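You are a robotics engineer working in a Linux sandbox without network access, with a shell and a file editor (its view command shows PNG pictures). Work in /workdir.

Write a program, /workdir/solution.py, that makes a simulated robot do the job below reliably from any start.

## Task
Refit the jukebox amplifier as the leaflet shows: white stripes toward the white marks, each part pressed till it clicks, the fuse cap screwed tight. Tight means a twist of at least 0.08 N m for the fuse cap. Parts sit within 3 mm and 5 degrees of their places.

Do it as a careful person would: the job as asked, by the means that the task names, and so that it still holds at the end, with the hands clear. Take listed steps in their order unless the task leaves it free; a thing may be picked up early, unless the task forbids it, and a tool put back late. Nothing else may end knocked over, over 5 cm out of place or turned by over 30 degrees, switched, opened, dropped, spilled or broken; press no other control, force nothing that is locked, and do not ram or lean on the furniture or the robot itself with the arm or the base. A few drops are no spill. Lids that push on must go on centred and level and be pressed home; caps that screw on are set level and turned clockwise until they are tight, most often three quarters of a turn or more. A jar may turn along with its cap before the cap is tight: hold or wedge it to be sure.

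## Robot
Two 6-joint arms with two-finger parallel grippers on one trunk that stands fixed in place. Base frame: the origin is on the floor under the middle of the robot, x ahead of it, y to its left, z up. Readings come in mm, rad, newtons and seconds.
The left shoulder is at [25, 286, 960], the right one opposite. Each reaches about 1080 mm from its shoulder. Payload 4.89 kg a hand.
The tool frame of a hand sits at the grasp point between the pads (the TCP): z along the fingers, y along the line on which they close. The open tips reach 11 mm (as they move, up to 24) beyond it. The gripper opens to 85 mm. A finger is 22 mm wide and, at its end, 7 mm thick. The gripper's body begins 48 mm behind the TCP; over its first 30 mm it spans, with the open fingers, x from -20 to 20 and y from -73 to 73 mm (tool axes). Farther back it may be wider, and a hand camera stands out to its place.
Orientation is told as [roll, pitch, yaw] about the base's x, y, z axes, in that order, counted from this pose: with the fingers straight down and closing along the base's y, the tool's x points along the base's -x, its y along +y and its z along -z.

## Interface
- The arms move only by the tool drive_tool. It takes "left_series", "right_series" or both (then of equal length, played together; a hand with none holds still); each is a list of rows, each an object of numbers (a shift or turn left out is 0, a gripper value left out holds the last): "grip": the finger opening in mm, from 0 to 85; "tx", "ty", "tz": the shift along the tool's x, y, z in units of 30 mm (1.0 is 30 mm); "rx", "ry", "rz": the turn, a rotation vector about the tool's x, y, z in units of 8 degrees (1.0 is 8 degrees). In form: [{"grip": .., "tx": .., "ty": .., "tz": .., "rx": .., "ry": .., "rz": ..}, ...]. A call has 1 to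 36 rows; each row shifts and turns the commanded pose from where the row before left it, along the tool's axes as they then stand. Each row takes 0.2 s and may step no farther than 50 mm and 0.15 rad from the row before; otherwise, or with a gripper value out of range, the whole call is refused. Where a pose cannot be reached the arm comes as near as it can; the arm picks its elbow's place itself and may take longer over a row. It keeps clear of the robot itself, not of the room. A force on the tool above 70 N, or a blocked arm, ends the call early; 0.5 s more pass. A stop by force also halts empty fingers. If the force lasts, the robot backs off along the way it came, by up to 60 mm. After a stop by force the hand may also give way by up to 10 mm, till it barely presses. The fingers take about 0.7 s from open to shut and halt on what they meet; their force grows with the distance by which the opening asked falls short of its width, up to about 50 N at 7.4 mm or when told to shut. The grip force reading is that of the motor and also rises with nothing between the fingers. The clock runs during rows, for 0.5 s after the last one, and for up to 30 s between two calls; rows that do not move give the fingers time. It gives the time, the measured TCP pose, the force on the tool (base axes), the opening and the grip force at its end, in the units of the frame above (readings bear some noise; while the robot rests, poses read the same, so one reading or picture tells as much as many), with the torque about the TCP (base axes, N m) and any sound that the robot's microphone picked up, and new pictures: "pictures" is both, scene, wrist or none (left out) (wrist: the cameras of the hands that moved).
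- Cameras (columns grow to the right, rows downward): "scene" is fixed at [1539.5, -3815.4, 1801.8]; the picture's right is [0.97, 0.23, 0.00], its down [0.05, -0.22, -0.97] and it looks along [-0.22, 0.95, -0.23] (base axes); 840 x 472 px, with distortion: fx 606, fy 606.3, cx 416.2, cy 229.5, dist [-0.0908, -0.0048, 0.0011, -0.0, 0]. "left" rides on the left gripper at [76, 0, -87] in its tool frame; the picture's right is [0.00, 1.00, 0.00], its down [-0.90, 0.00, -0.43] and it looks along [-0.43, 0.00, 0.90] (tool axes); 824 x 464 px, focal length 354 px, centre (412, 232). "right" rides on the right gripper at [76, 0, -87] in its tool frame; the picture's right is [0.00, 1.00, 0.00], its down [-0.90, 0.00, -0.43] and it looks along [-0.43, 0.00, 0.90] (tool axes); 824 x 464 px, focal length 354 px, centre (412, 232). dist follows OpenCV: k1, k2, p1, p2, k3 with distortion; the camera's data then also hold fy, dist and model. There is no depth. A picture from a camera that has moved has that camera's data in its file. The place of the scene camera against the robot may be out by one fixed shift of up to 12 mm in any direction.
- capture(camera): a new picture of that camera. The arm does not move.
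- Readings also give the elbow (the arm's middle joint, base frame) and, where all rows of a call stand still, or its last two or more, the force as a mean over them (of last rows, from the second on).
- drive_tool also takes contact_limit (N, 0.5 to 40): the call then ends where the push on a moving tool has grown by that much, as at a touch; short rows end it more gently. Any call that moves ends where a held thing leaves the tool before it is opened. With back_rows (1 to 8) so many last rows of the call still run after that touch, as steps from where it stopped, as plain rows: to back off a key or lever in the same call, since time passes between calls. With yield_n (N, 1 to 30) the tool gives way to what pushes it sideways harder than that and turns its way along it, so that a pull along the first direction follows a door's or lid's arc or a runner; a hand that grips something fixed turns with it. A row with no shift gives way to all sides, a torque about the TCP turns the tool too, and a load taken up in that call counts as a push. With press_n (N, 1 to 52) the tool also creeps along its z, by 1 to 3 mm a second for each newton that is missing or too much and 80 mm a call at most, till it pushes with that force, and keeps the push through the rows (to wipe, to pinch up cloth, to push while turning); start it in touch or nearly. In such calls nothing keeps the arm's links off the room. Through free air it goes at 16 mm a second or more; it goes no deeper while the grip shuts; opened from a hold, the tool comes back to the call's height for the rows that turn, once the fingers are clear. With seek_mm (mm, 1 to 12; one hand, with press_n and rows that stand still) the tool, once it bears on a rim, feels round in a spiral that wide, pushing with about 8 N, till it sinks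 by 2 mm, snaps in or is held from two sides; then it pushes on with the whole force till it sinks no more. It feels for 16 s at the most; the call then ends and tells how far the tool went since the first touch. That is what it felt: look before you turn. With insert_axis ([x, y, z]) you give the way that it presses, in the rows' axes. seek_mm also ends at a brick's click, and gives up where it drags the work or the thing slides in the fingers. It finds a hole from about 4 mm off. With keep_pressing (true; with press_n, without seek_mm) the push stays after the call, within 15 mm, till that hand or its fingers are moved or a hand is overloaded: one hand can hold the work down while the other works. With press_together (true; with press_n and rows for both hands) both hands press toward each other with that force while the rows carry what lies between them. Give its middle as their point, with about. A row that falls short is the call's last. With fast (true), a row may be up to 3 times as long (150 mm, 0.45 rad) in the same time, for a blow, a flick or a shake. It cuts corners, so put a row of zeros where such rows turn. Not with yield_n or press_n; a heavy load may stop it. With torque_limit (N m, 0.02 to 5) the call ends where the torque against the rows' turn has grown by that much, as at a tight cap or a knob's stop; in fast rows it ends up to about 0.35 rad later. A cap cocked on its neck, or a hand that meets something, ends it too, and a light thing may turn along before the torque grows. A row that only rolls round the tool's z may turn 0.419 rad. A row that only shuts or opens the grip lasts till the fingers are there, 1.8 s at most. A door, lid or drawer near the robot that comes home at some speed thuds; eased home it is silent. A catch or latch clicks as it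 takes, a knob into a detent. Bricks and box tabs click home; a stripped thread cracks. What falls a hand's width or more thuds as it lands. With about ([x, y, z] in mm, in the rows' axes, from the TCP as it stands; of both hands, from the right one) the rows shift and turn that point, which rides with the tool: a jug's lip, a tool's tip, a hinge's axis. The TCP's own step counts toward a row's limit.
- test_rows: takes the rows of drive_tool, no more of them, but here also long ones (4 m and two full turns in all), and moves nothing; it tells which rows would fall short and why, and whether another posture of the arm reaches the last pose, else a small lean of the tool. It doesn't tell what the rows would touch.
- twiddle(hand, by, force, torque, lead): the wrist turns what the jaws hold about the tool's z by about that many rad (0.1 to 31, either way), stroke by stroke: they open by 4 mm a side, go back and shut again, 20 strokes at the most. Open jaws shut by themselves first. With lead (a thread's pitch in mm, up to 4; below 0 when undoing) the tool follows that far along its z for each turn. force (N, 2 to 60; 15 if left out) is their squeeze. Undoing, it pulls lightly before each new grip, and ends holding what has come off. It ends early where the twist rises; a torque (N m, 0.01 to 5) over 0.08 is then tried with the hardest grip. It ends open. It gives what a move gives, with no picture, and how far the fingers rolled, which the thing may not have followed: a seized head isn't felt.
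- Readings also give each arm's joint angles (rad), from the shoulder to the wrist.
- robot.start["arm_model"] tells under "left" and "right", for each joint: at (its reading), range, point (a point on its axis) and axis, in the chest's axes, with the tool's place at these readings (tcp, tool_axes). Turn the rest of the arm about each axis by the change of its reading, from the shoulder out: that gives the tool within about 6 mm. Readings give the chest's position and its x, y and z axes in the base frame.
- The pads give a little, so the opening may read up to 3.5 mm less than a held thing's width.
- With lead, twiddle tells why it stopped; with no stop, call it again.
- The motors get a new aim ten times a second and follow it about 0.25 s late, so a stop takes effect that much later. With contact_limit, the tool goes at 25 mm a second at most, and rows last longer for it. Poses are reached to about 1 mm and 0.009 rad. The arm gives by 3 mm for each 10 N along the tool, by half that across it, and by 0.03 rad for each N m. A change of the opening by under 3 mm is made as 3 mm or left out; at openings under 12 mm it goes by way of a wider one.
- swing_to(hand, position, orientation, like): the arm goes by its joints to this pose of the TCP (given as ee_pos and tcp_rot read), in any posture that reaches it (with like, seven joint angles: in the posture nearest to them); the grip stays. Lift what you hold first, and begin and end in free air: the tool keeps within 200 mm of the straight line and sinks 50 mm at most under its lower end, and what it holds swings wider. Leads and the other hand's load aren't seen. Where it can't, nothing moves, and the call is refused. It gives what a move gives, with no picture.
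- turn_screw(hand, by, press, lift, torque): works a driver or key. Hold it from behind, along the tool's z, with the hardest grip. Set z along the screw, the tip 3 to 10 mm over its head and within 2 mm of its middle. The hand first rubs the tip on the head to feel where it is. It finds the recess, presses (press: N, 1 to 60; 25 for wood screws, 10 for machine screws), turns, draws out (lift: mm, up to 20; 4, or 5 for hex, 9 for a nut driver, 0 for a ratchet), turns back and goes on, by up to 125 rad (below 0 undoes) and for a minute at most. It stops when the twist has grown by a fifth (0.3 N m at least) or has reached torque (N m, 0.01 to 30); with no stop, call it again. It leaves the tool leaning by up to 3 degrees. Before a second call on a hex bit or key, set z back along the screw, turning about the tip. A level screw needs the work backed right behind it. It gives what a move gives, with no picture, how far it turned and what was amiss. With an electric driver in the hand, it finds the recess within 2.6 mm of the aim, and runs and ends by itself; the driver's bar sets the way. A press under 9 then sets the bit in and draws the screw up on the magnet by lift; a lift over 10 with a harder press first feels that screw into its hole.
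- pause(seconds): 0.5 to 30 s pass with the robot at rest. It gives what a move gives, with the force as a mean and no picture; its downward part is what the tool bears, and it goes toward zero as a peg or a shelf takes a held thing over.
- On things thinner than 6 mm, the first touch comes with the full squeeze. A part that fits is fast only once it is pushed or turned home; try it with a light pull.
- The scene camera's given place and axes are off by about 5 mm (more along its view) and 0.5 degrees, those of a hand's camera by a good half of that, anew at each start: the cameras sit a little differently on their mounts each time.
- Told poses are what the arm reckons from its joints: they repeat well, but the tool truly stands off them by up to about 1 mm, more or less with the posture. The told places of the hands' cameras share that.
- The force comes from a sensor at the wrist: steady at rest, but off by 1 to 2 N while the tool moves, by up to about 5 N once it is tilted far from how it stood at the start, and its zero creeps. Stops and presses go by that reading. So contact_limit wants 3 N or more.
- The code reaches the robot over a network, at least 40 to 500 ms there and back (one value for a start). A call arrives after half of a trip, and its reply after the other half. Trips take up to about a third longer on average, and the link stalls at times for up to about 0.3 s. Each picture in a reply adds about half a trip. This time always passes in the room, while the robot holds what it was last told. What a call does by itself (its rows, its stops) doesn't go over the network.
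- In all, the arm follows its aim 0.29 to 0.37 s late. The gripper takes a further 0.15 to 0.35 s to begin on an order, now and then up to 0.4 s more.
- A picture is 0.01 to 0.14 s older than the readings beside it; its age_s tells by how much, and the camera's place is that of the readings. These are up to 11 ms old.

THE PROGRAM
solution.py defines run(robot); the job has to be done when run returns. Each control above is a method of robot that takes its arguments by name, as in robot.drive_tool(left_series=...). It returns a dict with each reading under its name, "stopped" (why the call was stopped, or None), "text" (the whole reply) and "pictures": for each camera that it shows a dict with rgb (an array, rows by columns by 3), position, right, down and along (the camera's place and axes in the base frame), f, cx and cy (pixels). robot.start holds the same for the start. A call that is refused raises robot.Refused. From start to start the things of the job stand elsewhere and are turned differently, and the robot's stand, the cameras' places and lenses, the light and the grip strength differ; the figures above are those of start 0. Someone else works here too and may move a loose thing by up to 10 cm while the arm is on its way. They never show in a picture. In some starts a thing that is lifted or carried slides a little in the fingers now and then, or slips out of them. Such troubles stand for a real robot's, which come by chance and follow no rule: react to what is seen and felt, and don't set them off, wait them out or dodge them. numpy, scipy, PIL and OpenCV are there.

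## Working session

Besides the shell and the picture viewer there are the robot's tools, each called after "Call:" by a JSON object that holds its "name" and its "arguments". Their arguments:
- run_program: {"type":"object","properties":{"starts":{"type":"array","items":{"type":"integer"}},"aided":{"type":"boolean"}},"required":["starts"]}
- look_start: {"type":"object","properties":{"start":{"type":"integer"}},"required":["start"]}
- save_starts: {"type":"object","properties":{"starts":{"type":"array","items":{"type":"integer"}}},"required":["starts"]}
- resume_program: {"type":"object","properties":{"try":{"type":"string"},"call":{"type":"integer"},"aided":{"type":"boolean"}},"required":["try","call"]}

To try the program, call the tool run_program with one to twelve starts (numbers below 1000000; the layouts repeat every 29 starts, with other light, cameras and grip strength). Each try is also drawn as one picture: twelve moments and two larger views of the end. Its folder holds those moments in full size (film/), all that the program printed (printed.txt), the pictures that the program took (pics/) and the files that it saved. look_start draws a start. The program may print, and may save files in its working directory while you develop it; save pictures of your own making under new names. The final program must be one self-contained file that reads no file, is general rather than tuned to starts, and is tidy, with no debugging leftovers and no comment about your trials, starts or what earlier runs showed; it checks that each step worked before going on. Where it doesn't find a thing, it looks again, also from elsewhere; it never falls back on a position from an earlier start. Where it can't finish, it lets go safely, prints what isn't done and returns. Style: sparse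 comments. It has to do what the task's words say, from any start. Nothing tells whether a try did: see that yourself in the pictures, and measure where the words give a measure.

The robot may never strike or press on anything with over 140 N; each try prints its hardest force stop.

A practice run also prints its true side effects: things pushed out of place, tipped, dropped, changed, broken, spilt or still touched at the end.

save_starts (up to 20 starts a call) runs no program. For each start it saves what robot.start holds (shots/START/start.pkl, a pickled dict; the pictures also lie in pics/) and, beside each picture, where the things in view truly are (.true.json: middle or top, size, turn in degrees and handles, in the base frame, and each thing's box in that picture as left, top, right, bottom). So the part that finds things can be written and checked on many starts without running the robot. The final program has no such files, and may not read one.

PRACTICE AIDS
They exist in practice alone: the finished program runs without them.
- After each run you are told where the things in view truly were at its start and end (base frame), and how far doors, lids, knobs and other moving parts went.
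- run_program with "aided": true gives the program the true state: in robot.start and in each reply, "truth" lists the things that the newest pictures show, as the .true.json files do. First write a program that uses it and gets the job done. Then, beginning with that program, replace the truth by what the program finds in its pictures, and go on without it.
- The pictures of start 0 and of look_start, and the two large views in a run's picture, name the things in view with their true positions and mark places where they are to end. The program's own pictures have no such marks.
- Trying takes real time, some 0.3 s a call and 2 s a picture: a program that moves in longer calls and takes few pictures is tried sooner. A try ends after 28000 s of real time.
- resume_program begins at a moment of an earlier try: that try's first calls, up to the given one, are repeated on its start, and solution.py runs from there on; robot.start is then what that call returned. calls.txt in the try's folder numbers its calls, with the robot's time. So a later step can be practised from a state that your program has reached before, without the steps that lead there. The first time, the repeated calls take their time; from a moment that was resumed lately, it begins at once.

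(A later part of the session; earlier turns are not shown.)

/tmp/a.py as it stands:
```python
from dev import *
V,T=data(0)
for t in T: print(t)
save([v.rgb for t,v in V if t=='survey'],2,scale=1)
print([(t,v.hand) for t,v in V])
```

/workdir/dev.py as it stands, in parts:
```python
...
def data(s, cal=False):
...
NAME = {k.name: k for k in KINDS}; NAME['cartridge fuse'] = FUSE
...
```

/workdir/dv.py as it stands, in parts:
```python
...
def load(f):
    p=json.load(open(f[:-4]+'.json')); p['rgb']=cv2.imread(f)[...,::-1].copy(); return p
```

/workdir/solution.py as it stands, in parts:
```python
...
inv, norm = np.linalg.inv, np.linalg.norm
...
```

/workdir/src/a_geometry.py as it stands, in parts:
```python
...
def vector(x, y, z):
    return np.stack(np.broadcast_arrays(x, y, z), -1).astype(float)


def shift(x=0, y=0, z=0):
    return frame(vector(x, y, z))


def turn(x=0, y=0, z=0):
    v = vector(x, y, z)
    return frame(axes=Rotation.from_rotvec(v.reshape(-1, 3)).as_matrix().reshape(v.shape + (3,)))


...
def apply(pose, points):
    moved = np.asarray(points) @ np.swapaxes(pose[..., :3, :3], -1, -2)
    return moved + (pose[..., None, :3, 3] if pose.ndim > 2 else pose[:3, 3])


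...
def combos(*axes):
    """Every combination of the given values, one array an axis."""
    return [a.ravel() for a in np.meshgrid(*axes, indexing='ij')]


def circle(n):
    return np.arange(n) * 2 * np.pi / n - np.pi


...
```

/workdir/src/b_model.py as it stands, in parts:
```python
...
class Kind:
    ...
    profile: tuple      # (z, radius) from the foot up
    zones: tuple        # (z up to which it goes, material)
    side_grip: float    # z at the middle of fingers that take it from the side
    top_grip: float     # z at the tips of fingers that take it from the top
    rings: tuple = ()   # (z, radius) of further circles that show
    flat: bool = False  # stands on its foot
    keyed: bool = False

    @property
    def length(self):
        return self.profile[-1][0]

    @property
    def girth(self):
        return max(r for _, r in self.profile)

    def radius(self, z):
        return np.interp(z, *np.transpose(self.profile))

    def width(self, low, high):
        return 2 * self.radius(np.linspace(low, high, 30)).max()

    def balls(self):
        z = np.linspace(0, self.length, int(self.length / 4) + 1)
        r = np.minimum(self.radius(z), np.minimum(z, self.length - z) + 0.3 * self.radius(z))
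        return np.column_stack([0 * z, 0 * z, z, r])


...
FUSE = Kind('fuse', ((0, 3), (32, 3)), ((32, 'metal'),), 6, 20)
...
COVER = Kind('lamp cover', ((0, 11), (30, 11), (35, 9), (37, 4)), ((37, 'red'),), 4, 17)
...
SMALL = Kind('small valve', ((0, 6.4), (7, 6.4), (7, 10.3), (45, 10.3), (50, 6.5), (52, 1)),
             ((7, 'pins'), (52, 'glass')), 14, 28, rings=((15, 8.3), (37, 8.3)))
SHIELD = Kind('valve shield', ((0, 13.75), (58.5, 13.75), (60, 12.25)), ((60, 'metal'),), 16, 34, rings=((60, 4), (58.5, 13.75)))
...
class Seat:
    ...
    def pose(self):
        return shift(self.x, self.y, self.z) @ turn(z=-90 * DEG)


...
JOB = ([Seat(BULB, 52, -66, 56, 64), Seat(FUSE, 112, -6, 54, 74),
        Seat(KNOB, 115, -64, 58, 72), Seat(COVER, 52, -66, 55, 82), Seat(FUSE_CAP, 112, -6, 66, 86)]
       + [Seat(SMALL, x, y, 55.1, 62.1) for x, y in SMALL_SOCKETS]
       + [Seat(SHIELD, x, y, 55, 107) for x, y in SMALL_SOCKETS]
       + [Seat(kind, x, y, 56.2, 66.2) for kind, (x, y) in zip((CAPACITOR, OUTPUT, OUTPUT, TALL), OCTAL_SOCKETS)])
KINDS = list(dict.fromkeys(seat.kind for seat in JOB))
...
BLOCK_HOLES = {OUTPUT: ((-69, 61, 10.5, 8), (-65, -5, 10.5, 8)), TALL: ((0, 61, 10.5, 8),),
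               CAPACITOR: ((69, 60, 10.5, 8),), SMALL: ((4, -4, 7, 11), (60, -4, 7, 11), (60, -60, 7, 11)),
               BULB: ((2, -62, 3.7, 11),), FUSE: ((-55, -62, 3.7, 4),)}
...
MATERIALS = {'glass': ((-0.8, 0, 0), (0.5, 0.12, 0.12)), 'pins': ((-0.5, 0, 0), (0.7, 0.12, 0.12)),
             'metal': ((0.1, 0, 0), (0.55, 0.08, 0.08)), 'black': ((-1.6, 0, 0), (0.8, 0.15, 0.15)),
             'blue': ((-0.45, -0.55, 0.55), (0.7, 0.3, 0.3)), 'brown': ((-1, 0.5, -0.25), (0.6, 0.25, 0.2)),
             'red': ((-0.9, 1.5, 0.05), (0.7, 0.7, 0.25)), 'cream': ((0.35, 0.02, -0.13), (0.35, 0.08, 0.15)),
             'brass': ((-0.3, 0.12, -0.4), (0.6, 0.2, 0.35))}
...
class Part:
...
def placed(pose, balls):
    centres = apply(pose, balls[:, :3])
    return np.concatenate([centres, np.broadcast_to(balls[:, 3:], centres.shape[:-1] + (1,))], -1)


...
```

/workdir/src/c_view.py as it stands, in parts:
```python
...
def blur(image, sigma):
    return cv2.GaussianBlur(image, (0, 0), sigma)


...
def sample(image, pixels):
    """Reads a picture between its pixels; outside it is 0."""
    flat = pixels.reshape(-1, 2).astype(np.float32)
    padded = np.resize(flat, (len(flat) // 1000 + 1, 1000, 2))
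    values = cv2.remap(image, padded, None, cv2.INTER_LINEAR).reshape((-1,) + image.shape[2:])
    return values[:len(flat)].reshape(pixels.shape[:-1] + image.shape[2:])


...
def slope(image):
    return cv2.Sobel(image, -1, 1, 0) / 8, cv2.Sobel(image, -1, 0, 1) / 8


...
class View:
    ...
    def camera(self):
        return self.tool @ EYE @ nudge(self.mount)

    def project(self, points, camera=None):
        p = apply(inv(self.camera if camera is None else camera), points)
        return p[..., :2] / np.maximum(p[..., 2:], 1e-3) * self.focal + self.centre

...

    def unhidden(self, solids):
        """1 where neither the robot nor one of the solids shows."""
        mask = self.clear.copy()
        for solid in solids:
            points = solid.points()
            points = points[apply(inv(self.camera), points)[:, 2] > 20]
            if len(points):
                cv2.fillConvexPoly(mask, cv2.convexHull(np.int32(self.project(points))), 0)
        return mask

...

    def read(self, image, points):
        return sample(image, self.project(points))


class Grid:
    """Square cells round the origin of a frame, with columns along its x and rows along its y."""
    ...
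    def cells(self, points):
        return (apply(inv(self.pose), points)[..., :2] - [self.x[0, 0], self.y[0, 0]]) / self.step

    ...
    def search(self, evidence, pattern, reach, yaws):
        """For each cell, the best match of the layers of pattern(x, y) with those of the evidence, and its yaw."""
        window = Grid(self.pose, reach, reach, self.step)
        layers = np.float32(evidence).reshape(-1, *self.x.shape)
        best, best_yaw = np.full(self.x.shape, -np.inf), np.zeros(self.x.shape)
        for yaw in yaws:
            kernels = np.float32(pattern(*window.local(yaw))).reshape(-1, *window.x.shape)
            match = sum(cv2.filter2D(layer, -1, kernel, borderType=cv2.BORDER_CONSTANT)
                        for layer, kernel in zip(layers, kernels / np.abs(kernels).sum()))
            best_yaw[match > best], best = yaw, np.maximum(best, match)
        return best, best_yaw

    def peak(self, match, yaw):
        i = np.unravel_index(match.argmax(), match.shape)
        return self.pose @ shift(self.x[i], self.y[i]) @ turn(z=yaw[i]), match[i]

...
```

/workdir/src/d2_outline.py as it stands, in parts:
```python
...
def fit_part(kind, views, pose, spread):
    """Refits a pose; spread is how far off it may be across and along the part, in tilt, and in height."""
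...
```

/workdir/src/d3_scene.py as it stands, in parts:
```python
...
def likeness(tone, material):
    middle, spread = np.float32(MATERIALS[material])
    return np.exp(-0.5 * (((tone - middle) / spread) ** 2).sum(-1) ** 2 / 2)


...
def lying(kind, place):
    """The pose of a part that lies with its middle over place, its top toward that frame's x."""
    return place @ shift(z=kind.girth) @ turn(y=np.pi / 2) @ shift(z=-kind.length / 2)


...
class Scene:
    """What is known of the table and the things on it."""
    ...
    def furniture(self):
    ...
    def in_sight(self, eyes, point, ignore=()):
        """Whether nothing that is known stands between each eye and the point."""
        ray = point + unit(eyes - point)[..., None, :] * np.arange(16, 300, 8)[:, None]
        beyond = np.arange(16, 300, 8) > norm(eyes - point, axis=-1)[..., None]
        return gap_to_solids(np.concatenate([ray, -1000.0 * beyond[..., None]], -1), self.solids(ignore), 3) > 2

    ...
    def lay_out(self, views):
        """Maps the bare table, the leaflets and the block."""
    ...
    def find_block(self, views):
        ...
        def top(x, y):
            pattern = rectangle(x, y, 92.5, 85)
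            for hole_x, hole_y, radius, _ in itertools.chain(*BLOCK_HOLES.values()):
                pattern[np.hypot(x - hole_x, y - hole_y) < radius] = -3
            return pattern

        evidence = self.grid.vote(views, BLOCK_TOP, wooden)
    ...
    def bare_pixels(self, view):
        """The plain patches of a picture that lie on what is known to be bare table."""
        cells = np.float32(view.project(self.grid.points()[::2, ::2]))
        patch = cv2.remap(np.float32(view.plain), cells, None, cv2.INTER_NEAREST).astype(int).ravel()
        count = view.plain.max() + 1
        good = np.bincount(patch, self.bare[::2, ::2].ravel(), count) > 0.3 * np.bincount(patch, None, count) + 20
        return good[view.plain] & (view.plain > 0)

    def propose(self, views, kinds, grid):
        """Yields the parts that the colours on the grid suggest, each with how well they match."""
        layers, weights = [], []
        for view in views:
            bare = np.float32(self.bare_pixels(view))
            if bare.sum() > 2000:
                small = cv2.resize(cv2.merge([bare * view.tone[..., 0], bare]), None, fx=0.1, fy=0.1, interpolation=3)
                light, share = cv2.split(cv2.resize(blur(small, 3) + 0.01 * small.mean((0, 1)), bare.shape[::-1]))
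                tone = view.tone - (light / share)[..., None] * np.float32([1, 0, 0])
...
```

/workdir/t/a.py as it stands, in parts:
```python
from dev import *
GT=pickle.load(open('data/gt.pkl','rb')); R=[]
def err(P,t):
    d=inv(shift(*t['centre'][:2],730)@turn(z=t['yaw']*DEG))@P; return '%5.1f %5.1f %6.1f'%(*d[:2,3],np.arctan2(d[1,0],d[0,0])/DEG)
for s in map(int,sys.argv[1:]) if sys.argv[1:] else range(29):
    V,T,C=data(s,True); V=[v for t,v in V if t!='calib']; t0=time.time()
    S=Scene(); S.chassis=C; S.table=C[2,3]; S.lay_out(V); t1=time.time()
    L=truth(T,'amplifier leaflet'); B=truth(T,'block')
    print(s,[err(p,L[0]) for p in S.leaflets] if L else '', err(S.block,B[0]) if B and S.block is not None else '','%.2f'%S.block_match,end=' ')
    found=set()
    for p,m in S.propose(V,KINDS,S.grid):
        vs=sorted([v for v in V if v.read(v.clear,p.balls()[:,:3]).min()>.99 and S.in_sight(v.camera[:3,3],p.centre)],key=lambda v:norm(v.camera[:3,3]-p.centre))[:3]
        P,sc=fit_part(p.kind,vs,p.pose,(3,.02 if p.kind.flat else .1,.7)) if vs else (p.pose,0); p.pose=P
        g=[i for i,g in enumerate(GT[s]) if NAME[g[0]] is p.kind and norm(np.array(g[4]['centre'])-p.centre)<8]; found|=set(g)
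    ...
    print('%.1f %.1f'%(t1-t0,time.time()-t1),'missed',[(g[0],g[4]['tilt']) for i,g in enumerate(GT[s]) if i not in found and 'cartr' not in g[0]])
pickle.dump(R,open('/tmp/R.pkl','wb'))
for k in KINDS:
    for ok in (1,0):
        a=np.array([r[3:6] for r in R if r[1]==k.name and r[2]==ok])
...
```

View /workdir/view/m.png

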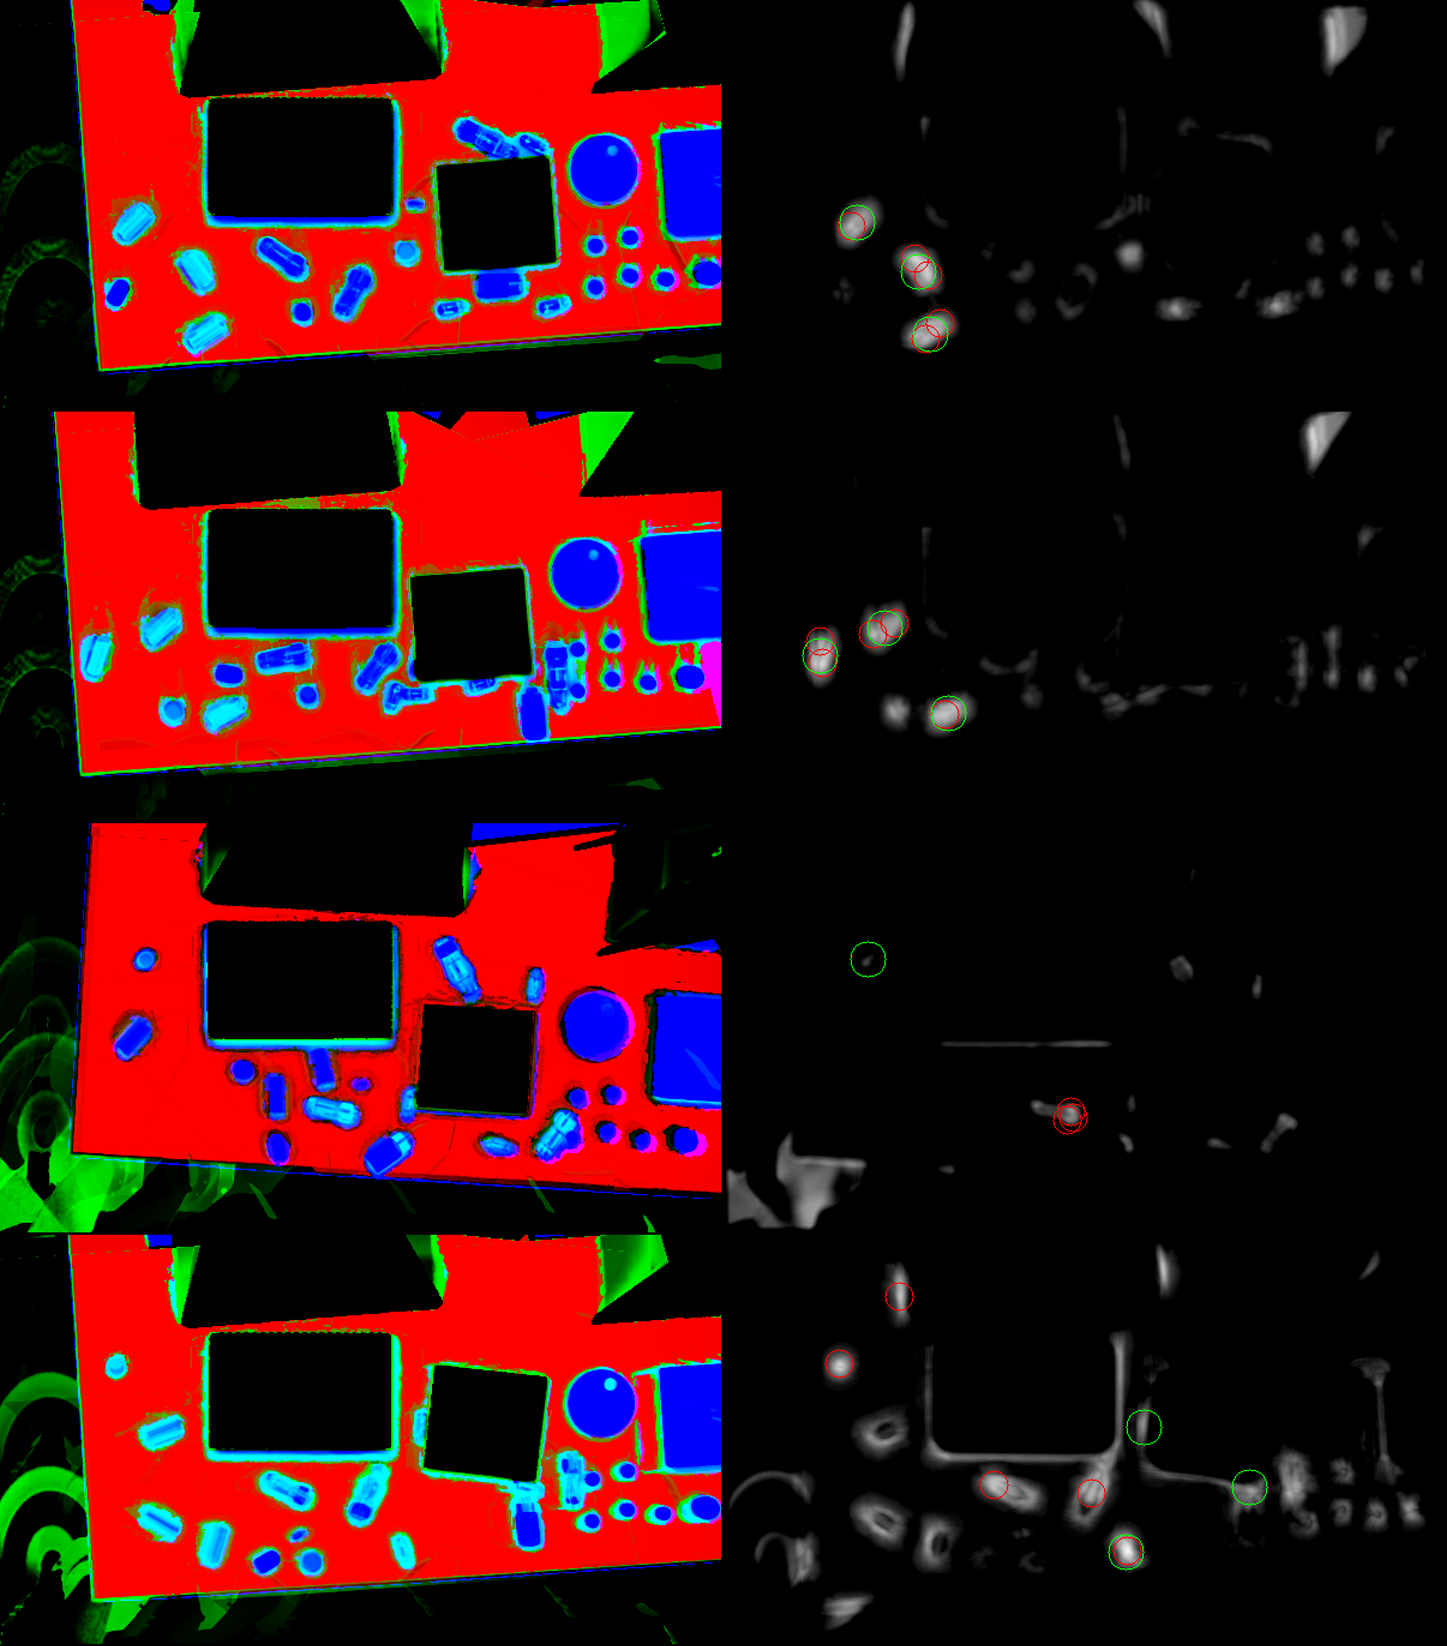

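```bash
cd /workdir && python - <<'E'
s=open('/workdir/src/d3_scene.py').read()
a=s.index("    def propose(")
s=s[:a]+'''    def layers(self, views, grid, height, materials):
        """Maps at a height over the grid: of bare table, of edges by their direction, and of each material."""
        points = grid.points(height)
        fine = Grid(grid.pose, grid.x.max(), grid.y.max(), grid.step / 2).points(height)
        bare, sums, total = 0, 0, 1e-3
        for view in views:
            pixels, ray = view.project(points), view.camera[:3, 3] - points
            weight = np.float32(ray[..., 2] ** 2 * 300 / (ray * ray).sum(-1) ** 1.5) ** 4
            weight *= sample(view.unhidden(self.furniture(), points[0, 0, 2]), pixels)
            gx, gy = slope(view.read(view.tone[..., 0], fine))
            edges = [cv2.pyrDown(e / (gx * gx + gy * gy + 0.04 ** 2)) for e in (gx * gx - gy * gy, 2 * gx * gy)]
            tone = sample(view.against_table, pixels)
            sums = sums + weight * np.array(edges + [likeness(tone, name) for name in materials])
            bare, total = np.maximum(bare, sample(view.bare, pixels) * (weight > 1e-3)), total + weight
        return [bare, *(sums[:2] / total), *(sums[2:] / total * (1 - bare))]

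    def propose(self, views, kinds, grid):
        """Yields the parts that the pictures suggest on the grid, each with how well it matches."""
        for view in views:
            view.set_bare(self.bare_pixels(view))
        occupied = sample(np.float32(self.occupied()), self.grid.cells(grid.points())) > 0.5
        for kind in kinds:
            height = kind.length if kind.flat else kind.girth
            layers = self.layers(views, grid, height, [name for _, name in kind.zones])
            match, yaw = grid.search(layers, footprint(kind), kind.length / 2 + 20, [0] if kind.flat else circle(36))
            match[~occupied] = 0
            for _ in range(sum(seat.kind is kind for seat in JOB) + 2):
                place, best = grid.peak(match, yaw)
                if best < 0.2:
                    break
                match[norm(grid.points() - place[:3, 3], axis=-1) < 0.2 * kind.length + kind.girth] = 0
                yield Part(kind, place if kind.flat else lying(kind, place)), best


def footprint(kind):
    """The pattern, in the layers of Scene.layers, of a part that rests at the origin with its top toward x."""
    def pattern(x, y):
        z, step = x + kind.length / 2, np.hypot(x[0, 1] - x[0, 0], y[0, 1] - y[0, 0])
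        zone = np.searchsorted([end for end, _ in kind.zones[:-1]], z)
        solid = zone >= (kind.zones[0][1] == 'pins')
        depth = np.minimum(kind.radius(z) - np.abs(y), kind.length / 2 - np.abs(x))
        if kind.flat:
            depth = kind.girth - np.hypot(x, y)
        gx, gy = slope(np.clip(np.float32(depth / step), -0.7, 0.7))
        edges = np.array([gx * gx - gy * gy, 2 * gx * gy]) * solid
        zones = np.array([(depth > 0) & (zone == k) for k in range(len(kind.zones))])
        zones = zones / zones.sum((1, 2), keepdims=True) ** 0.5
        ring = (depth < -3) & (depth > -9)
        return [0.25 * ring / ring.sum(), *(1.5 * edges / np.hypot(*edges).sum()), *(zones / zones.sum())]
    return pattern


'''
open('/workdir/src/d3_scene.py','w').write(s)
s=open('/workdir/src/c_view.py').read()
s=s.replace('''    def unhidden(self, solids):
        """1 where neither the robot nor one of the solids shows."""''','''    def unhidden(self, solids, level):
        """1 where neither the robot nor a solid hides what lies at that height."""''')
s=s.replace('''            points = points[apply(inv(self.camera), points)[:, 2] > 20]
''','''            points[:, 2] = np.maximum(points[:, 2], level)
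            points = points[apply(inv(self.camera), points)[:, 2] > 20]
''')
s=s.replace('''    def read(self, image, points):''','''    def set_bare(self, pixels):
        """Notes the pixels of bare table, and the tones against its brightness near by."""
        self.bare = np.float32(pixels)
        small = cv2.merge([self.bare * self.tone[..., 0], self.bare])[::8, ::8]
        small = blur(small, 4) + 0.01 * small.mean((0, 1)) + np.float32([5e-6, 1e-6])
        light = cv2.resize(small[..., 0] / small[..., 1], pixels.shape[::-1])
        self.against_table = blur(self.tone, 1) - light[..., None] * np.float32([1, 0, 0])

    def read(self, image, points):''')
s=s.replace("for layer, kernel in zip(layers, kernels / np.abs(kernels).sum()))","for layer, kernel in zip(layers, kernels))")
open('/workdir/src/c_view.py','w').write(s)
s=open('/workdir/src/d3_scene.py').read()
s=s.replace('''                pattern[np.hypot(x - hole_x, y - hole_y) < radius] = -3
            return pattern''','''                pattern[np.hypot(x - hole_x, y - hole_y) < radius] = -3
            return pattern / np.abs(pattern).sum()''').replace("if best < 0.2:","if best < 0.6:")
open('/workdir/src/d3_scene.py','w').write(s)
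s=open('/workdir/src/d1_chassis.py').read()
s=s.replace("        return pattern\n","        return pattern / np.abs(pattern).sum()\n")
open('/workdir/src/d1_chassis.py','w').write(s)
s=open('/workdir/src/b_model.py').read()
s=s.replace("'black': ((-1.6, 0, 0), (0.8, 0.15, 0.15))","'black': ((-1.6, 0, 0), (1.0, 0.15, 0.15))")
open('/workdir/src/b_model.py','w').write(s)
s=open('/workdir/t/a.py').read()
s=s.replace("print(s,[err(p,L[0]) for p in S.leaflets] if L else '', err(S.block,B[0]) if B and S.block is not None else '','%.2f'%S.block_match,end=' ')","print(s,end=' ')").replace("'/tmp/R.pkl'","'/tmp/R%s.pkl'%sys.argv[1]")
s=s.replace("P,sc=fit_part(p.kind,vs,p.pose,(3,.02 if p.kind.flat else .1,.7)) if vs else (p.pose,0); p.pose=P","P,sc=max((fit_part(p.kind,vs,Q,(3,.02 if p.kind.flat else .1,.7)) for Q in [p.pose]+[p.pose@shift(z=p.kind.length)@turn(y=np.pi)]*(p.kind in (SMALL,SHIELD,COVER))),key=lambda r:r[1]) if vs else (p.pose,0); p.pose=P")
s=s.replace("S.propose(V,KINDS,","S.propose(V,[k for k in KINDS if k is not FUSE],")
s=s[:s.index("for k in KINDS:\n")]
open('/workdir/t/a.py','w').write(s)
open('/workdir/t/r.py','w').write('''from dev import *
R=sum([pickle.load(open('/tmp/R%d.pkl'%i,'rb')) for i in (0,1)],[])
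for k in KINDS:
    for ok in (1,0):
        a=np.array([r[3:6] for r in R if r[1]==k.name and r[2]==ok])
        if len(a): print('%-13s'%k.name,ok,len(a),*[np.percentile(x,[0,10,50] if ok else [50,90,100]) for x in (a[:,0],a[:,1],a[:,0]*a[:,1])],(a[:,2]<0).sum())
''')
E
./py t/a.py $(seq 0 2 28) > /tmp/o1 & ./py t/a.py $(seq 1 2 27) >/tmp/o2; wait; cat /tmp/o1 /tmp/o2 | grep -v 'missed \[\]'; ./py t/r.py
```

```text
6 2.2 22.7 missed [('capacitor', 0)]
14 2.1 23.1 missed [('tall valve', 0)]
28 2.2 24.2 missed [('output valve', 0)]
25 2.0 21.7 missed [('small valve', 90)]
pilot bulb    1 30 [1.1  1.62 1.76] [0.53 0.63 0.69] [0.59 1.04 1.2 ] 1
pilot bulb    0 57 [1.23 1.4  1.49] [0.34 0.42 0.48] [0.42 0.57 0.66] 0
volume knob   1 29 [1.56 1.76 2.07] [0.59 0.69 0.75] [1.02 1.29 1.59] 0
volume knob   0 58 [1.09 1.17 1.33] [0.39 0.54 0.59] [0.43 0.58 0.64] 0
lamp cover    1 29 [1.73 1.79 1.94] [0.7  0.74 0.83] [1.32 1.4  1.62] 0
lamp cover    0 58 [1.04 1.29 1.41] [0.47 0.53 0.6 ] [0.5  0.61 0.77] 0
fuse cap      1 29 [1.52 1.65 2.02] [0.67 0.73 0.82] [1.1  1.28 1.64] 0
fuse cap      0 58 [1.4  1.51 1.59] [0.45 0.5  0.53] [0.64 0.72 0.76] 0
small valve   1 86 [1.52 1.71 1.99] [0.45 0.51 0.57] [0.68 0.93 1.12] 32
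small valve   0 59 [1.57 1.65 1.73] [0.44 0.5  0.52] [0.7  0.79 0.86] 0
valve shield  1 87 [1.43 1.56 1.67] [0.36 0.41 0.53] [0.56 0.67 0.89] 43
valve shield  0 58 [1.05 1.19 1.45] [0.25 0.5  0.59] [0.27 0.56 0.65] 0
capacitor     1 28 [1.4  1.5  1.62] [0.59 0.66 0.73] [0.94 1.01 1.18] 0
capacitor     0 59 [1.19 1.28 1.38] [0.41 0.5  0.56] [0.48 0.6  0.72] 0
output valve  1 57 [1.57 1.69 1.86] [0.5  0.54 0.61] [0.85 0.98 1.11] 0
output valve  0 59 [1.32 1.45 1.57] [0.43 0.64 0.71] [0.57 0.81 1.07] 0
tall valve    1 28 [1.46 1.53 1.7 ] [0.   0.58 0.62] [0.   0.9  1.08] 0
tall valve    0 59 [1.17 1.26 1.31] [0.36 0.44 0.5 ] [0.42 0.52 0.61] 0
```

```bash
cd /workdir && ls src t && cat src/d3_scene.py
```

```text
src:
a_geometry.py
b_model.py
c_view.py
d1_chassis.py
d2_outline.py
d3_scene.py
e_motion.py
x_collect.py

t:
a.py
b.py
gt.py
r.py
# ---------------------------------------------------------------- the scene

CLUTTER_TOP = 28


def likeness(tone, material):
    middle, spread = np.float32(MATERIALS[material])
    return np.exp(-0.5 * (((tone - middle) / spread) ** 2).sum(-1) ** 2 / 2)


def rectangle(x, y, half_x, half_y):
    outside = np.maximum(np.abs(x) - half_x, np.abs(y) - half_y)
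    return (outside < 0) * (outside > -40) - 1.0 * ((outside > 0) & (outside < 25))


def lying(kind, place):
    """The pose of a part that lies with its middle over place, its top toward that frame's x."""
    return place @ shift(z=kind.girth) @ turn(y=np.pi / 2) @ shift(z=-kind.length / 2)


def overlap(a, b):
    return gap_to_balls(a.balls(), b.balls()) < -0.6 * min(a.kind.girth, b.kind.girth)


class Scene:
    """What is known of the table and the things on it."""

    def __init__(self):
        self.table, self.chassis, self.block, self.grid = USUAL_TABLE, None, None, None
        self.leaflets, self.parts, self.fitted = [], [], []

    def furniture(self):
        if self.grid is None:
            return [Solid(shift(900, 0, self.table), (650, 1500, 255))]
        solids = chassis_solids(self.chassis) + [s for pose in self.leaflets for s in leaflet_solids(pose)]
        solids += [Part(seat.kind, self.chassis @ seat.pose()).solid() for seat in self.fitted]
        if self.block is not None:
            solids.append(Solid(self.block @ shift(z=BLOCK_TOP / 2), (93.5, 86, BLOCK_TOP / 2)))
        return solids

    def solids(self, ignore=()):
        return self.furniture() + [part.solid() for part in self.parts if part not in ignore]

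    def gaps(self, balls, ignore=()):
        gaps = gap_to_solids(balls, self.solids(ignore))
        if 'table' not in ignore:
            gaps = np.minimum(gaps, (balls[..., 2] - balls[..., 3]).min(-1) - self.table)
        if 'clutter' not in ignore and self.grid is not None:
            gaps = np.minimum(gaps, self.clutter_gaps(balls))
        return gaps

    def clutter_gaps(self, balls):
        aside = sample(self.clutter, self.grid.cells(balls[..., :3]))
        above = balls[..., 2] - self.table - CLUTTER_TOP
        gaps = np.where((aside > 0) & (above > 0), np.hypot(aside, above), np.maximum(aside, above))
        return (gaps - balls[..., 3]).min(-1)

    def in_sight(self, eyes, point, ignore=()):
        """Whether nothing that is known stands between each eye and the point."""
        ray = point + unit(eyes - point)[..., None, :] * np.arange(16, 300, 8)[:, None]
        beyond = np.arange(16, 300, 8) > norm(eyes - point, axis=-1)[..., None]
        return gap_to_solids(np.concatenate([ray, -1000.0 * beyond[..., None]], -1), self.solids(ignore), 3) > 2

    def covered(self, solids, margin):
        mask = np.zeros(self.grid.x.shape, np.uint8)
        for solid in solids:
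            cv2.fillConvexPoly(mask, cv2.convexHull(np.int32(self.grid.cells(solid.points()) + 0.5)), 1)
        return cv2.dilate(mask, disc(margin / self.grid.step)) > 0

    def occupied(self):
        """The cells of the table that are neither bare nor under furniture."""
        top = np.zeros(self.bare.shape, np.uint8)
        cv2.fillConvexPoly(top, cv2.convexHull(cv2.findNonZero(np.uint8(self.bare))), 1)
        return (top > 0) & ~self.bare & ~self.covered(self.furniture(), 4)

    def bench(self):
        """The chassis frame, turned so that its y points away from the robot."""
        return self.chassis @ turn(z=np.pi * (self.chassis[:2, 1] @ self.chassis[:2, 3] < 0))

    def lay_out(self, views):
        """Maps the bare table, the leaflets and the block."""
        grid = self.grid = Grid(self.bench() @ shift(100, -20), 600, 400, 2)
        agreed = grid.vote(views, 0, lambda view: view.plain > 0) > 0.9
        _, patches, sizes, _ = cv2.connectedComponentsWithStats(
            cv2.morphologyEx(np.uint8(agreed), cv2.MORPH_OPEN, disc(3)), connectivity=4)
        self.bare = (patches > 0) & (sizes[patches, 4] * grid.step ** 2 > 20000)
        shown = grid.vote(views, 0, lambda view: 1) > 0.5
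        self.bare = shown & (grid.vote(views, 0, self.bare_pixels) > -0.9)

        behind = apply(inv(self.bench()), grid.points())[..., 1] > 170
        evidence = np.float32(shown - 2.0 * self.bare)
        match, yaw = grid.search(evidence, lambda x, y: rectangle(x, y, 212, 98), 260, np.arange(-12, 13, 1.5) * DEG)
        self.leaflets = []
        for _ in range(2):
            self.leaflets.append(grid.peak(np.where(behind, match, -1), yaw)[0])
            behind &= norm(grid.points() - self.leaflets[-1][:3, 3], axis=-1) > 420
        self.find_block(views)

    def find_block(self, views):
        def wooden(view):
            light, red, blue = cv2.split(view.tone)
            return (red - blue > 0.15) & (red > 0) & (red < 0.5) & (light > 4.2)

        def top(x, y):
            pattern = rectangle(x, y, 92.5, 85)
            for hole_x, hole_y, radius, _ in itertools.chain(*BLOCK_HOLES.values()):
                pattern[np.hypot(x - hole_x, y - hole_y) < radius] = -3
            return pattern / np.abs(pattern).sum()

        evidence = self.grid.vote(views, BLOCK_TOP, wooden)
        pose, _ = self.grid.peak(*self.grid.search(evidence, top, 160, circle(60)))
        close = Grid(pose, 180, 180, 1)
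        yaws = np.arange(-5, 5.1, 0.5) * DEG
        pose, match = close.peak(*close.search(close.vote(views, BLOCK_TOP, wooden), top, 130, yaws))
        self.block, self.block_match = pose if match > 0.5 else None, match

    def bare_pixels(self, view):
        """The plain patches of a picture that lie on what is known to be bare table."""
        cells = np.float32(view.project(self.grid.points()[::2, ::2]))
        patch = cv2.remap(np.float32(view.plain), cells, None, cv2.INTER_NEAREST).astype(int).ravel()
        count = view.plain.max() + 1
        good = np.bincount(patch, self.bare[::2, ::2].ravel(), count) > 0.3 * np.bincount(patch, None, count) + 20
        return good[view.plain] & (view.plain > 0)

    def layers(self, views, grid, height, materials):
        """Maps at a height over the grid: of bare table, of edges by their direction, and of each material."""
        points = grid.points(height)
        fine = Grid(grid.pose, grid.x.max(), grid.y.max(), grid.step / 2).points(height)
        bare, sums, total = 0, 0, 1e-3
        for view in views:
            pixels, ray = view.project(points), view.camera[:3, 3] - points
            weight = np.float32(ray[..., 2] ** 2 * 300 / (ray * ray).sum(-1) ** 1.5) ** 4
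            weight *= sample(view.unhidden(self.furniture(), points[0, 0, 2]), pixels)
            gx, gy = slope(view.read(view.tone[..., 0], fine))
            edges = [cv2.pyrDown(e / (gx * gx + gy * gy + 0.04 ** 2)) for e in (gx * gx - gy * gy, 2 * gx * gy)]
            tone = sample(view.against_table, pixels)
            sums = sums + weight * np.array(edges + [likeness(tone, name) for name in materials])
            bare, total = np.maximum(bare, sample(view.bare, pixels) * (weight > 1e-3)), total + weight
        return [bare, *(sums[:2] / total), *(sums[2:] / total * (1 - bare))]

    def propose(self, views, kinds, grid):
        """Yields the parts that the pictures suggest on the grid, each with how well it matches."""
        for view in views:
            view.set_bare(self.bare_pixels(view))
        occupied = sample(np.float32(self.occupied()), self.grid.cells(grid.points())) > 0.5
        for kind in kinds:
            height = kind.length if kind.flat else kind.girth
            layers = self.layers(views, grid, height, [name for _, name in kind.zones])
            match, yaw = grid.search(layers, footprint(kind), kind.length / 2 + 20, [0] if kind.flat else circle(36))
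            match[~occupied] = 0
            for _ in range(sum(seat.kind is kind for seat in JOB) + 2):
                place, best = grid.peak(match, yaw)
                if best < 0.6:
                    break
                match[norm(grid.points() - place[:3, 3], axis=-1) < 0.2 * kind.length + kind.girth] = 0
                yield Part(kind, place if kind.flat else lying(kind, place)), best


def footprint(kind):
    """The pattern, in the layers of Scene.layers, of a part that rests at the origin with its top toward x."""
    def pattern(x, y):
        z, step = x + kind.length / 2, np.hypot(x[0, 1] - x[0, 0], y[0, 1] - y[0, 0])
        zone = np.searchsorted([end for end, _ in kind.zones[:-1]], z)
        solid = zone >= (kind.zones[0][1] == 'pins')
        depth = np.minimum(kind.radius(z) - np.abs(y), kind.length / 2 - np.abs(x))
        if kind.flat:
            depth = kind.girth - np.hypot(x, y)
        gx, gy = slope(np.clip(np.float32(depth / step), -0.7, 0.7))
        edges = np.array([gx * gx - gy * gy, 2 * gx * gy]) * solid
        zones = np.array([(depth > 0) & (zone == k) for k in range(len(kind.zones))])
        zones = zones / zones.sum((1, 2), keepdims=True) ** 0.5
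        ring = (depth < -3) & (depth > -9)
        return [0.25 * ring / ring.sum(), *(1.5 * edges / np.hypot(*edges).sum()), *(zones / zones.sum())]
    return pattern
```

```bash
cd /workdir && python - <<'E'
s=open('/workdir/src/d3_scene.py').read()
s=s.replace('''def likeness(tone, material):
    middle, spread = np.float32(MATERIALS[material])
    return np.exp(-0.5 * (((tone - middle) / spread) ** 2).sum(-1) ** 2 / 2)


''','')
a=s.index("    def layers("); b=s.index("def footprint(")
s=s[:a]+'''    def layers(self, views, grid, height):
        """Maps at a height over the grid: of bare table, of edges by their direction, and of each material."""
        points = grid.points(height)
        fine = Grid(grid.pose, grid.x.max(), grid.y.max(), grid.step / 2).points(height)
        bare, sums, total = 0, 0, 1e-3
        for view in views:
            pixels, ray = view.project(points), view.camera[:3, 3] - points
            weight = np.float32(ray[..., 2] ** 2 * 300 / (ray * ray).sum(-1) ** 1.5) ** 4
            weight *= sample(view.unhidden(self.furniture(), points[0, 0, 2]), pixels)
            gx, gy = slope(view.read(view.tone[..., 0], fine))
            edges = [cv2.pyrDown(e / (gx * gx + gy * gy + 0.04 ** 2)) for e in (gx * gx - gy * gy, 2 * gx * gy)]
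            tone = sample(view.against_table, pixels)
            sums = sums + weight * np.array(edges + [likeness(tone, name) for name in MATERIALS])
            bare, total = np.maximum(bare, sample(view.bare, pixels) * (weight > 1e-3)), total + weight
        return [bare, *(sums[:2] / total)], dict(zip(MATERIALS, sums[2:] / total * (1 - bare)))

    def propose(self, views, kind, grid, upright, where, layers):
        """Yields the parts that the pictures suggest, resting on the grid's cells that where marks."""
        height = 5 * round((kind.length if upright else kind.girth) / 5) + grid.pose[2, 3] - self.table
        if height not in layers:
            layers[height] = self.layers(views, grid, height + self.table - grid.pose[2, 3])
        shapes, colours = layers[height]
        match, yaw = grid.search(shapes + [colours[name] for _, name in kind.zones], footprint(kind, upright),
                                 max(kind.length / 2, kind.girth) + 14, [0] if upright else circle(36))
        match[~where] = 0
        for _ in range(self.wanted(kind) + 2):
            place, best = grid.peak(match, yaw)
            if best < 1:
                break
            match[norm(grid.points() - place[:3, 3], axis=-1) < 0.2 * kind.length + kind.girth] = 0
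            yield Part(kind, place if upright else lying(kind, place))

    def wanted(self, kind):
        return sum(seat.kind is kind for seat in JOB if seat not in self.fitted)

    def showing(self, views, part, most=3):
        """The nearest views that show the part."""
        points = part.balls()[:, :3]
        views = [view for view in views if view.read(view.clear, points).mean() > 0.8
                 and self.in_sight(view.camera[:3, 3], part.centre, self.parts)]
        return sorted(views, key=lambda view: norm(view.camera[:3, 3] - part.centre))[:most]

    def judge(self, views, part):
        """Refits a resting part, either way round, and rates it."""
        views, kind = self.showing(views, part), part.kind
        if not views:
            return 0
        starts = [part.pose] + [part.turned_over()] * (kind.plain and not part.upright)
        spread = (2.5, 0.02, 0.7) if part.upright else (3, 0.1, 1)
        part.pose, edges = max((fit_part(kind, views, pose, spread) for pose in starts), key=lambda fit: fit[1])
        part.e, part.c = edges, colour_match(part, views)
        return edges * colour_match(part, views)

    def find_parts(self, views, kinds, grid):
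        for view in views:
            view.set_bare(self.bare_pixels(view))
        where, layers = sample(np.float32(self.occupied()), self.grid.cells(grid.points())) > 0.5, {}
        guesses = [part for kind in kinds if kind is not FUSE
                   for part in self.propose(views, kind, grid, kind.flat, where, layers)]
        guesses += [Part(kind, self.block @ shift(x, y, z)) for kind in kinds for x, y, _, z in BLOCK_HOLES.get(kind, ())]
        return [(self.judge(views, part), part) for part in guesses]


'''+s[b:]
s=s.replace("def footprint(kind):","def footprint(kind, upright):").replace("        if kind.flat:\n            depth","        if upright:\n            depth")
open('/workdir/src/d3_scene.py','w').write(s)
s=open('/workdir/src/d2_outline.py').read()
s=s.rstrip()+'''


def likeness(tone, material):
    middle, spread = np.float32(MATERIALS[material])
    off = np.square((tone - middle) / spread) @ np.float32([1, 1, 1])
    return np.exp(-off * off / 4)


def colour_match(part, views):
    """From 0 to 1: how well the pictures show the part's materials where they belong."""
    matches, start = [], 0
    for end, material in part.kind.zones:
        z, angle = combos(np.linspace(start, end, 10)[1:-1], circle(6))
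        r, start = 0.6 * part.kind.radius(z), end
        points = apply(part.pose, vector(r * np.cos(angle), r * np.sin(angle), z))
        if material != 'pins':
            matches.append(np.mean([likeness(view.read(view.against_table, points), material) for view in views]))
    return np.prod(matches) ** (1 / len(matches))


'''
open('/workdir/src/d2_outline.py','w').write(s)
s=open('/workdir/src/b_model.py').read()
s=s.replace('''    def radius(self, z):''','''    @property
    def plain(self):
        """Whether its ends are alike in colour."""
        return len({material for _, material in self.zones} - {'pins'}) == 1

    def radius(self, z):''')
s=s.replace('''    def balls(self):
        return placed(self.pose''','''    @property
    def upright(self):
        return self.pose[2, 2] > 0.8

    def turned_over(self):
        return self.pose @ shift(z=self.kind.length) @ turn(y=np.pi)

    def balls(self):
        return placed(self.pose''')
open('/workdir/src/b_model.py','w').write(s)
E
cat > t/a.py <<'E'
from dev import *
GT=pickle.load(open('data/gt.pkl','rb')); R=[]
for s in map(int,sys.argv[1:]):
    V,T,C=data(s,True); V=[v for t,v in V if t!='calib']; t0=time.time()
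    S=Scene(); S.chassis=C; S.table=C[2,3]; S.lay_out(V); t1=time.time(); found=set()
    for sc,p in S.find_parts(V,KINDS,S.grid):
        g=[i for i,g in enumerate(GT[s]) if NAME[g[0]] is p.kind and norm(np.array(g[4]['centre'])-p.centre)<8]; found|=set(g)
        R.append((s,p.kind.name+' up'*(p.upright and not p.kind.flat),bool(g),getattr(p,'e',0),getattr(p,'c',0),p.pose,p.centre))
    print(s,'%.1f %.1f'%(t1-t0,time.time()-t1),'missed',[(g[0],g[4]['tilt']) for i,g in enumerate(GT[s]) if i not in found])
pickle.dump(R,open('/tmp/R%s.pkl'%sys.argv[1],'wb'))
E
cat > t/r.py <<'E'
from dev import *
R=sum([pickle.load(open('/tmp/R%d.pkl'%i,'rb')) for i in (0,1)],[])
for k in sorted({r[1] for r in R}):
    for ok in (1,0):
        a=np.array([r[3:5] for r in R if r[1]==k and r[2]==ok])
        if len(a): print('%-16s'%k,ok,len(a),*[np.percentile(x,[0,10,50] if ok else [50,90,100]) for x in (a[:,0],a[:,1],a[:,0]*a[:,1])])
E
./py t/a.py $(seq 0 2 28) > /tmp/o1 & ./py t/a.py $(seq 1 2 27) >/tmp/o2; wait; head -2 /tmp/o1; cat /tmp/o1 /tmp/o2 | grep -v 'missed \[\]'; ./py t/r.py
```

```text
capacitor        1 28 [1.4  1.5  1.62] [0.59 0.66 0.73] [0.94 1.01 1.18]
capacitor        0 59 [1.19 1.28 1.38] [0.41 0.5  0.56] [0.48 0.6  0.72]
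fuse cap         1 29 [1.52 1.65 2.02] [0.67 0.73 0.82] [1.1  1.28 1.64]
fuse cap         0 58 [1.4  1.51 1.59] [0.45 0.5  0.53] [0.64 0.72 0.76]
lamp cover       1 29 [1.73 1.79 1.94] [0.7  0.74 0.83] [1.32 1.4  1.62]
lamp cover       0 58 [1.04 1.29 1.41] [0.47 0.53 0.6 ] [0.5  0.61 0.77]
output valve     1 57 [1.57 1.69 1.86] [0.5  0.54 0.61] [0.85 0.98 1.11]
output valve     0 59 [1.32 1.45 1.57] [0.43 0.64 0.71] [0.57 0.81 1.07]
pilot bulb       1 30 [1.1  1.62 1.76] [0.53 0.63 0.69] [0.59 1.04 1.2 ]
pilot bulb       0 57 [1.23 1.4  1.49] [0.34 0.42 0.48] [0.42 0.57 0.66]
small valve      1 86 [1.52 1.71 1.99] [0.45 0.51 0.57] [0.68 0.93 1.12]
small valve      0 59 [1.57 1.65 1.73] [0.44 0.5  0.52] [0.7  0.79 0.86]
tall valve       1 28 [1.46 1.53 1.7 ] [0.   0.58 0.62] [0.   0.9  1.08]
tall valve       0 59 [1.17 1.26 1.31] [0.36 0.44 0.5 ] [0.42 0.52 0.61]
valve shield     1 87 [1.43 1.56 1.67] [0.36 0.41 0.53] [0.56 0.67 0.89]
valve shield     0 58 [1.05 1.19 1.45] [0.25 0.5  0.59] [0.27 0.56 0.65]
volume knob      1 29 [1.56 1.76 2.07] [0.59 0.69 0.75] [1.02 1.29 1.59]
volume knob      0 58 [1.09 1.17 1.33] [0.39 0.54 0.59] [0.43 0.58 0.64]Traceback (most recent call last):
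  File "/workdir/t/a.py", line 8, in <module>
    R.append((s,p.kind.name+' up'*(p.upright and not p.kind.flat),bool(g),getattr(p,'e',0),getattr(p,'c',0),p.pose,p.centre))
                            ~~~~~^^~~~~~~~~~~~~~~~~~~~~~~~~~~~~~~
TypeError: can't multiply sequence by non-int of type 'numpy.bool'
Traceback (most recent call last):
  File "/workdir/t/a.py", line 8, in <module>
    R.append((s,p.kind.name+' up'*(p.upright and not p.kind.flat),bool(g),getattr(p,'e',0),getattr(p,'c',0),p.pose,p.centre))
                            ~~~~~^^~~~~~~~~~~~~~~~~~~~~~~~~~~~~~~
TypeError: can't multiply sequence by non-int of type 'numpy.bool'
```

```bash
cd /workdir && sed -i "s/' up'\*(p.upright/' up'*bool(p.upright/" t/a.py; rm /tmp/R?.pkl; ./py t/a.py $(seq 0 2 28) > /tmp/o1 & ./py t/a.py $(seq 1 2 27) >/tmp/o2; wait; head -2 /tmp/o1; cat /tmp/o1 /tmp/o2 | grep -v 'missed \[\]'; ./py t/r.py
```

```text
0 2.5 22.6 missed []
2 2.4 23.0 missed []
25 1.9 20.4 missed [('small valve', 90)]
capacitor        1 28 [0.66 0.67 0.74] [0.59 0.7  0.82] [0.43 0.49 0.62]
capacitor        0 58 [0.41 0.51 0.57] [0.01 0.02 0.04] [0.   0.01 0.02]
capacitor up     1 1 [0.75 0.75 0.75] [0.05 0.05 0.05] [0.03 0.03 0.03]
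capacitor up     0 28 [0.17 0.25 0.27] [0.   0.   0.02] [0. 0. 0.]
fuse cap         1 29 [0.67 0.71 0.82] [0.63 0.71 0.92] [0.45 0.55 0.73]
fuse cap         0 58 [0.45 0.5  0.52] [0.87 0.94 0.98] [0.38 0.45 0.47]
fuse up          1 29 [0.35 0.4  0.47] [0.04 0.09 0.12] [0.02 0.04 0.05]
lamp cover       1 29 [0.68 0.75 0.83] [0.77 0.82 0.9 ] [0.57 0.63 0.74]
lamp cover       0 38 [0.46 0.55 0.6 ] [0.65 0.77 0.8 ] [0.26 0.35 0.46]
output valve     1 57 [0.51 0.54 0.62] [0.7  0.78 0.84] [0.38 0.45 0.51]
output valve     0 59 [0.4  0.62 0.71] [0.58 0.77 0.87] [0.23 0.29 0.32]
output valve up  1 1 [0.7 0.7 0.7] [0.5 0.5 0.5] [0.35 0.35 0.35]
output valve up  0 57 [0.17 0.35 0.37] [0.02 0.05 0.1 ] [0.   0.01 0.03]
pilot bulb       1 29 [0.61 0.63 0.7 ] [0.75 0.81 0.9 ] [0.52 0.55 0.6 ]
pilot bulb       0 58 [0.35 0.43 0.51] [0.44 0.56 0.71] [0.14 0.19 0.37]
pilot bulb up    0 29 [0.32 0.36 0.38] [0.1  0.3  0.39] [0.03 0.09 0.12]
small valve      1 86 [0.45 0.51 0.57] [0.57 0.74 0.84] [0.25 0.39 0.48]
small valve      0 59 [0.44 0.51 0.54] [0.85 0.92 0.96] [0.37 0.44 0.45]
small valve up   0 87 [0.22 0.27 0.34] [0.   0.02 0.06] [0.   0.01 0.02]
tall valve       1 28 [0.44 0.57 0.63] [0.61 0.65 0.75] [0.32 0.4  0.46]
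tall valve       0 57 [0.37 0.44 0.51] [0.04 0.13 0.18] [0.01 0.04 0.07]
tall valve up    1 1 [0.65 0.65 0.65] [0.34 0.34 0.34] [0.22 0.22 0.22]
tall valve up    0 28 [0.15 0.17 0.22] [0.08 0.1  0.12] [0.01 0.02 0.02]
valve shield     1 87 [0.37 0.41 0.54] [0.69 0.82 0.91] [0.27 0.36 0.49]
valve shield     0 42 [0.3  0.55 0.6 ] [0.59 0.92 0.96] [0.13 0.29 0.45]
volume knob      1 29 [0.6  0.69 0.76] [0.31 0.68 0.88] [0.25 0.51 0.66]
volume knob      0 51 [0.4  0.54 0.59] [0.   0.65 0.82] [0.  0.2 0.3]
```

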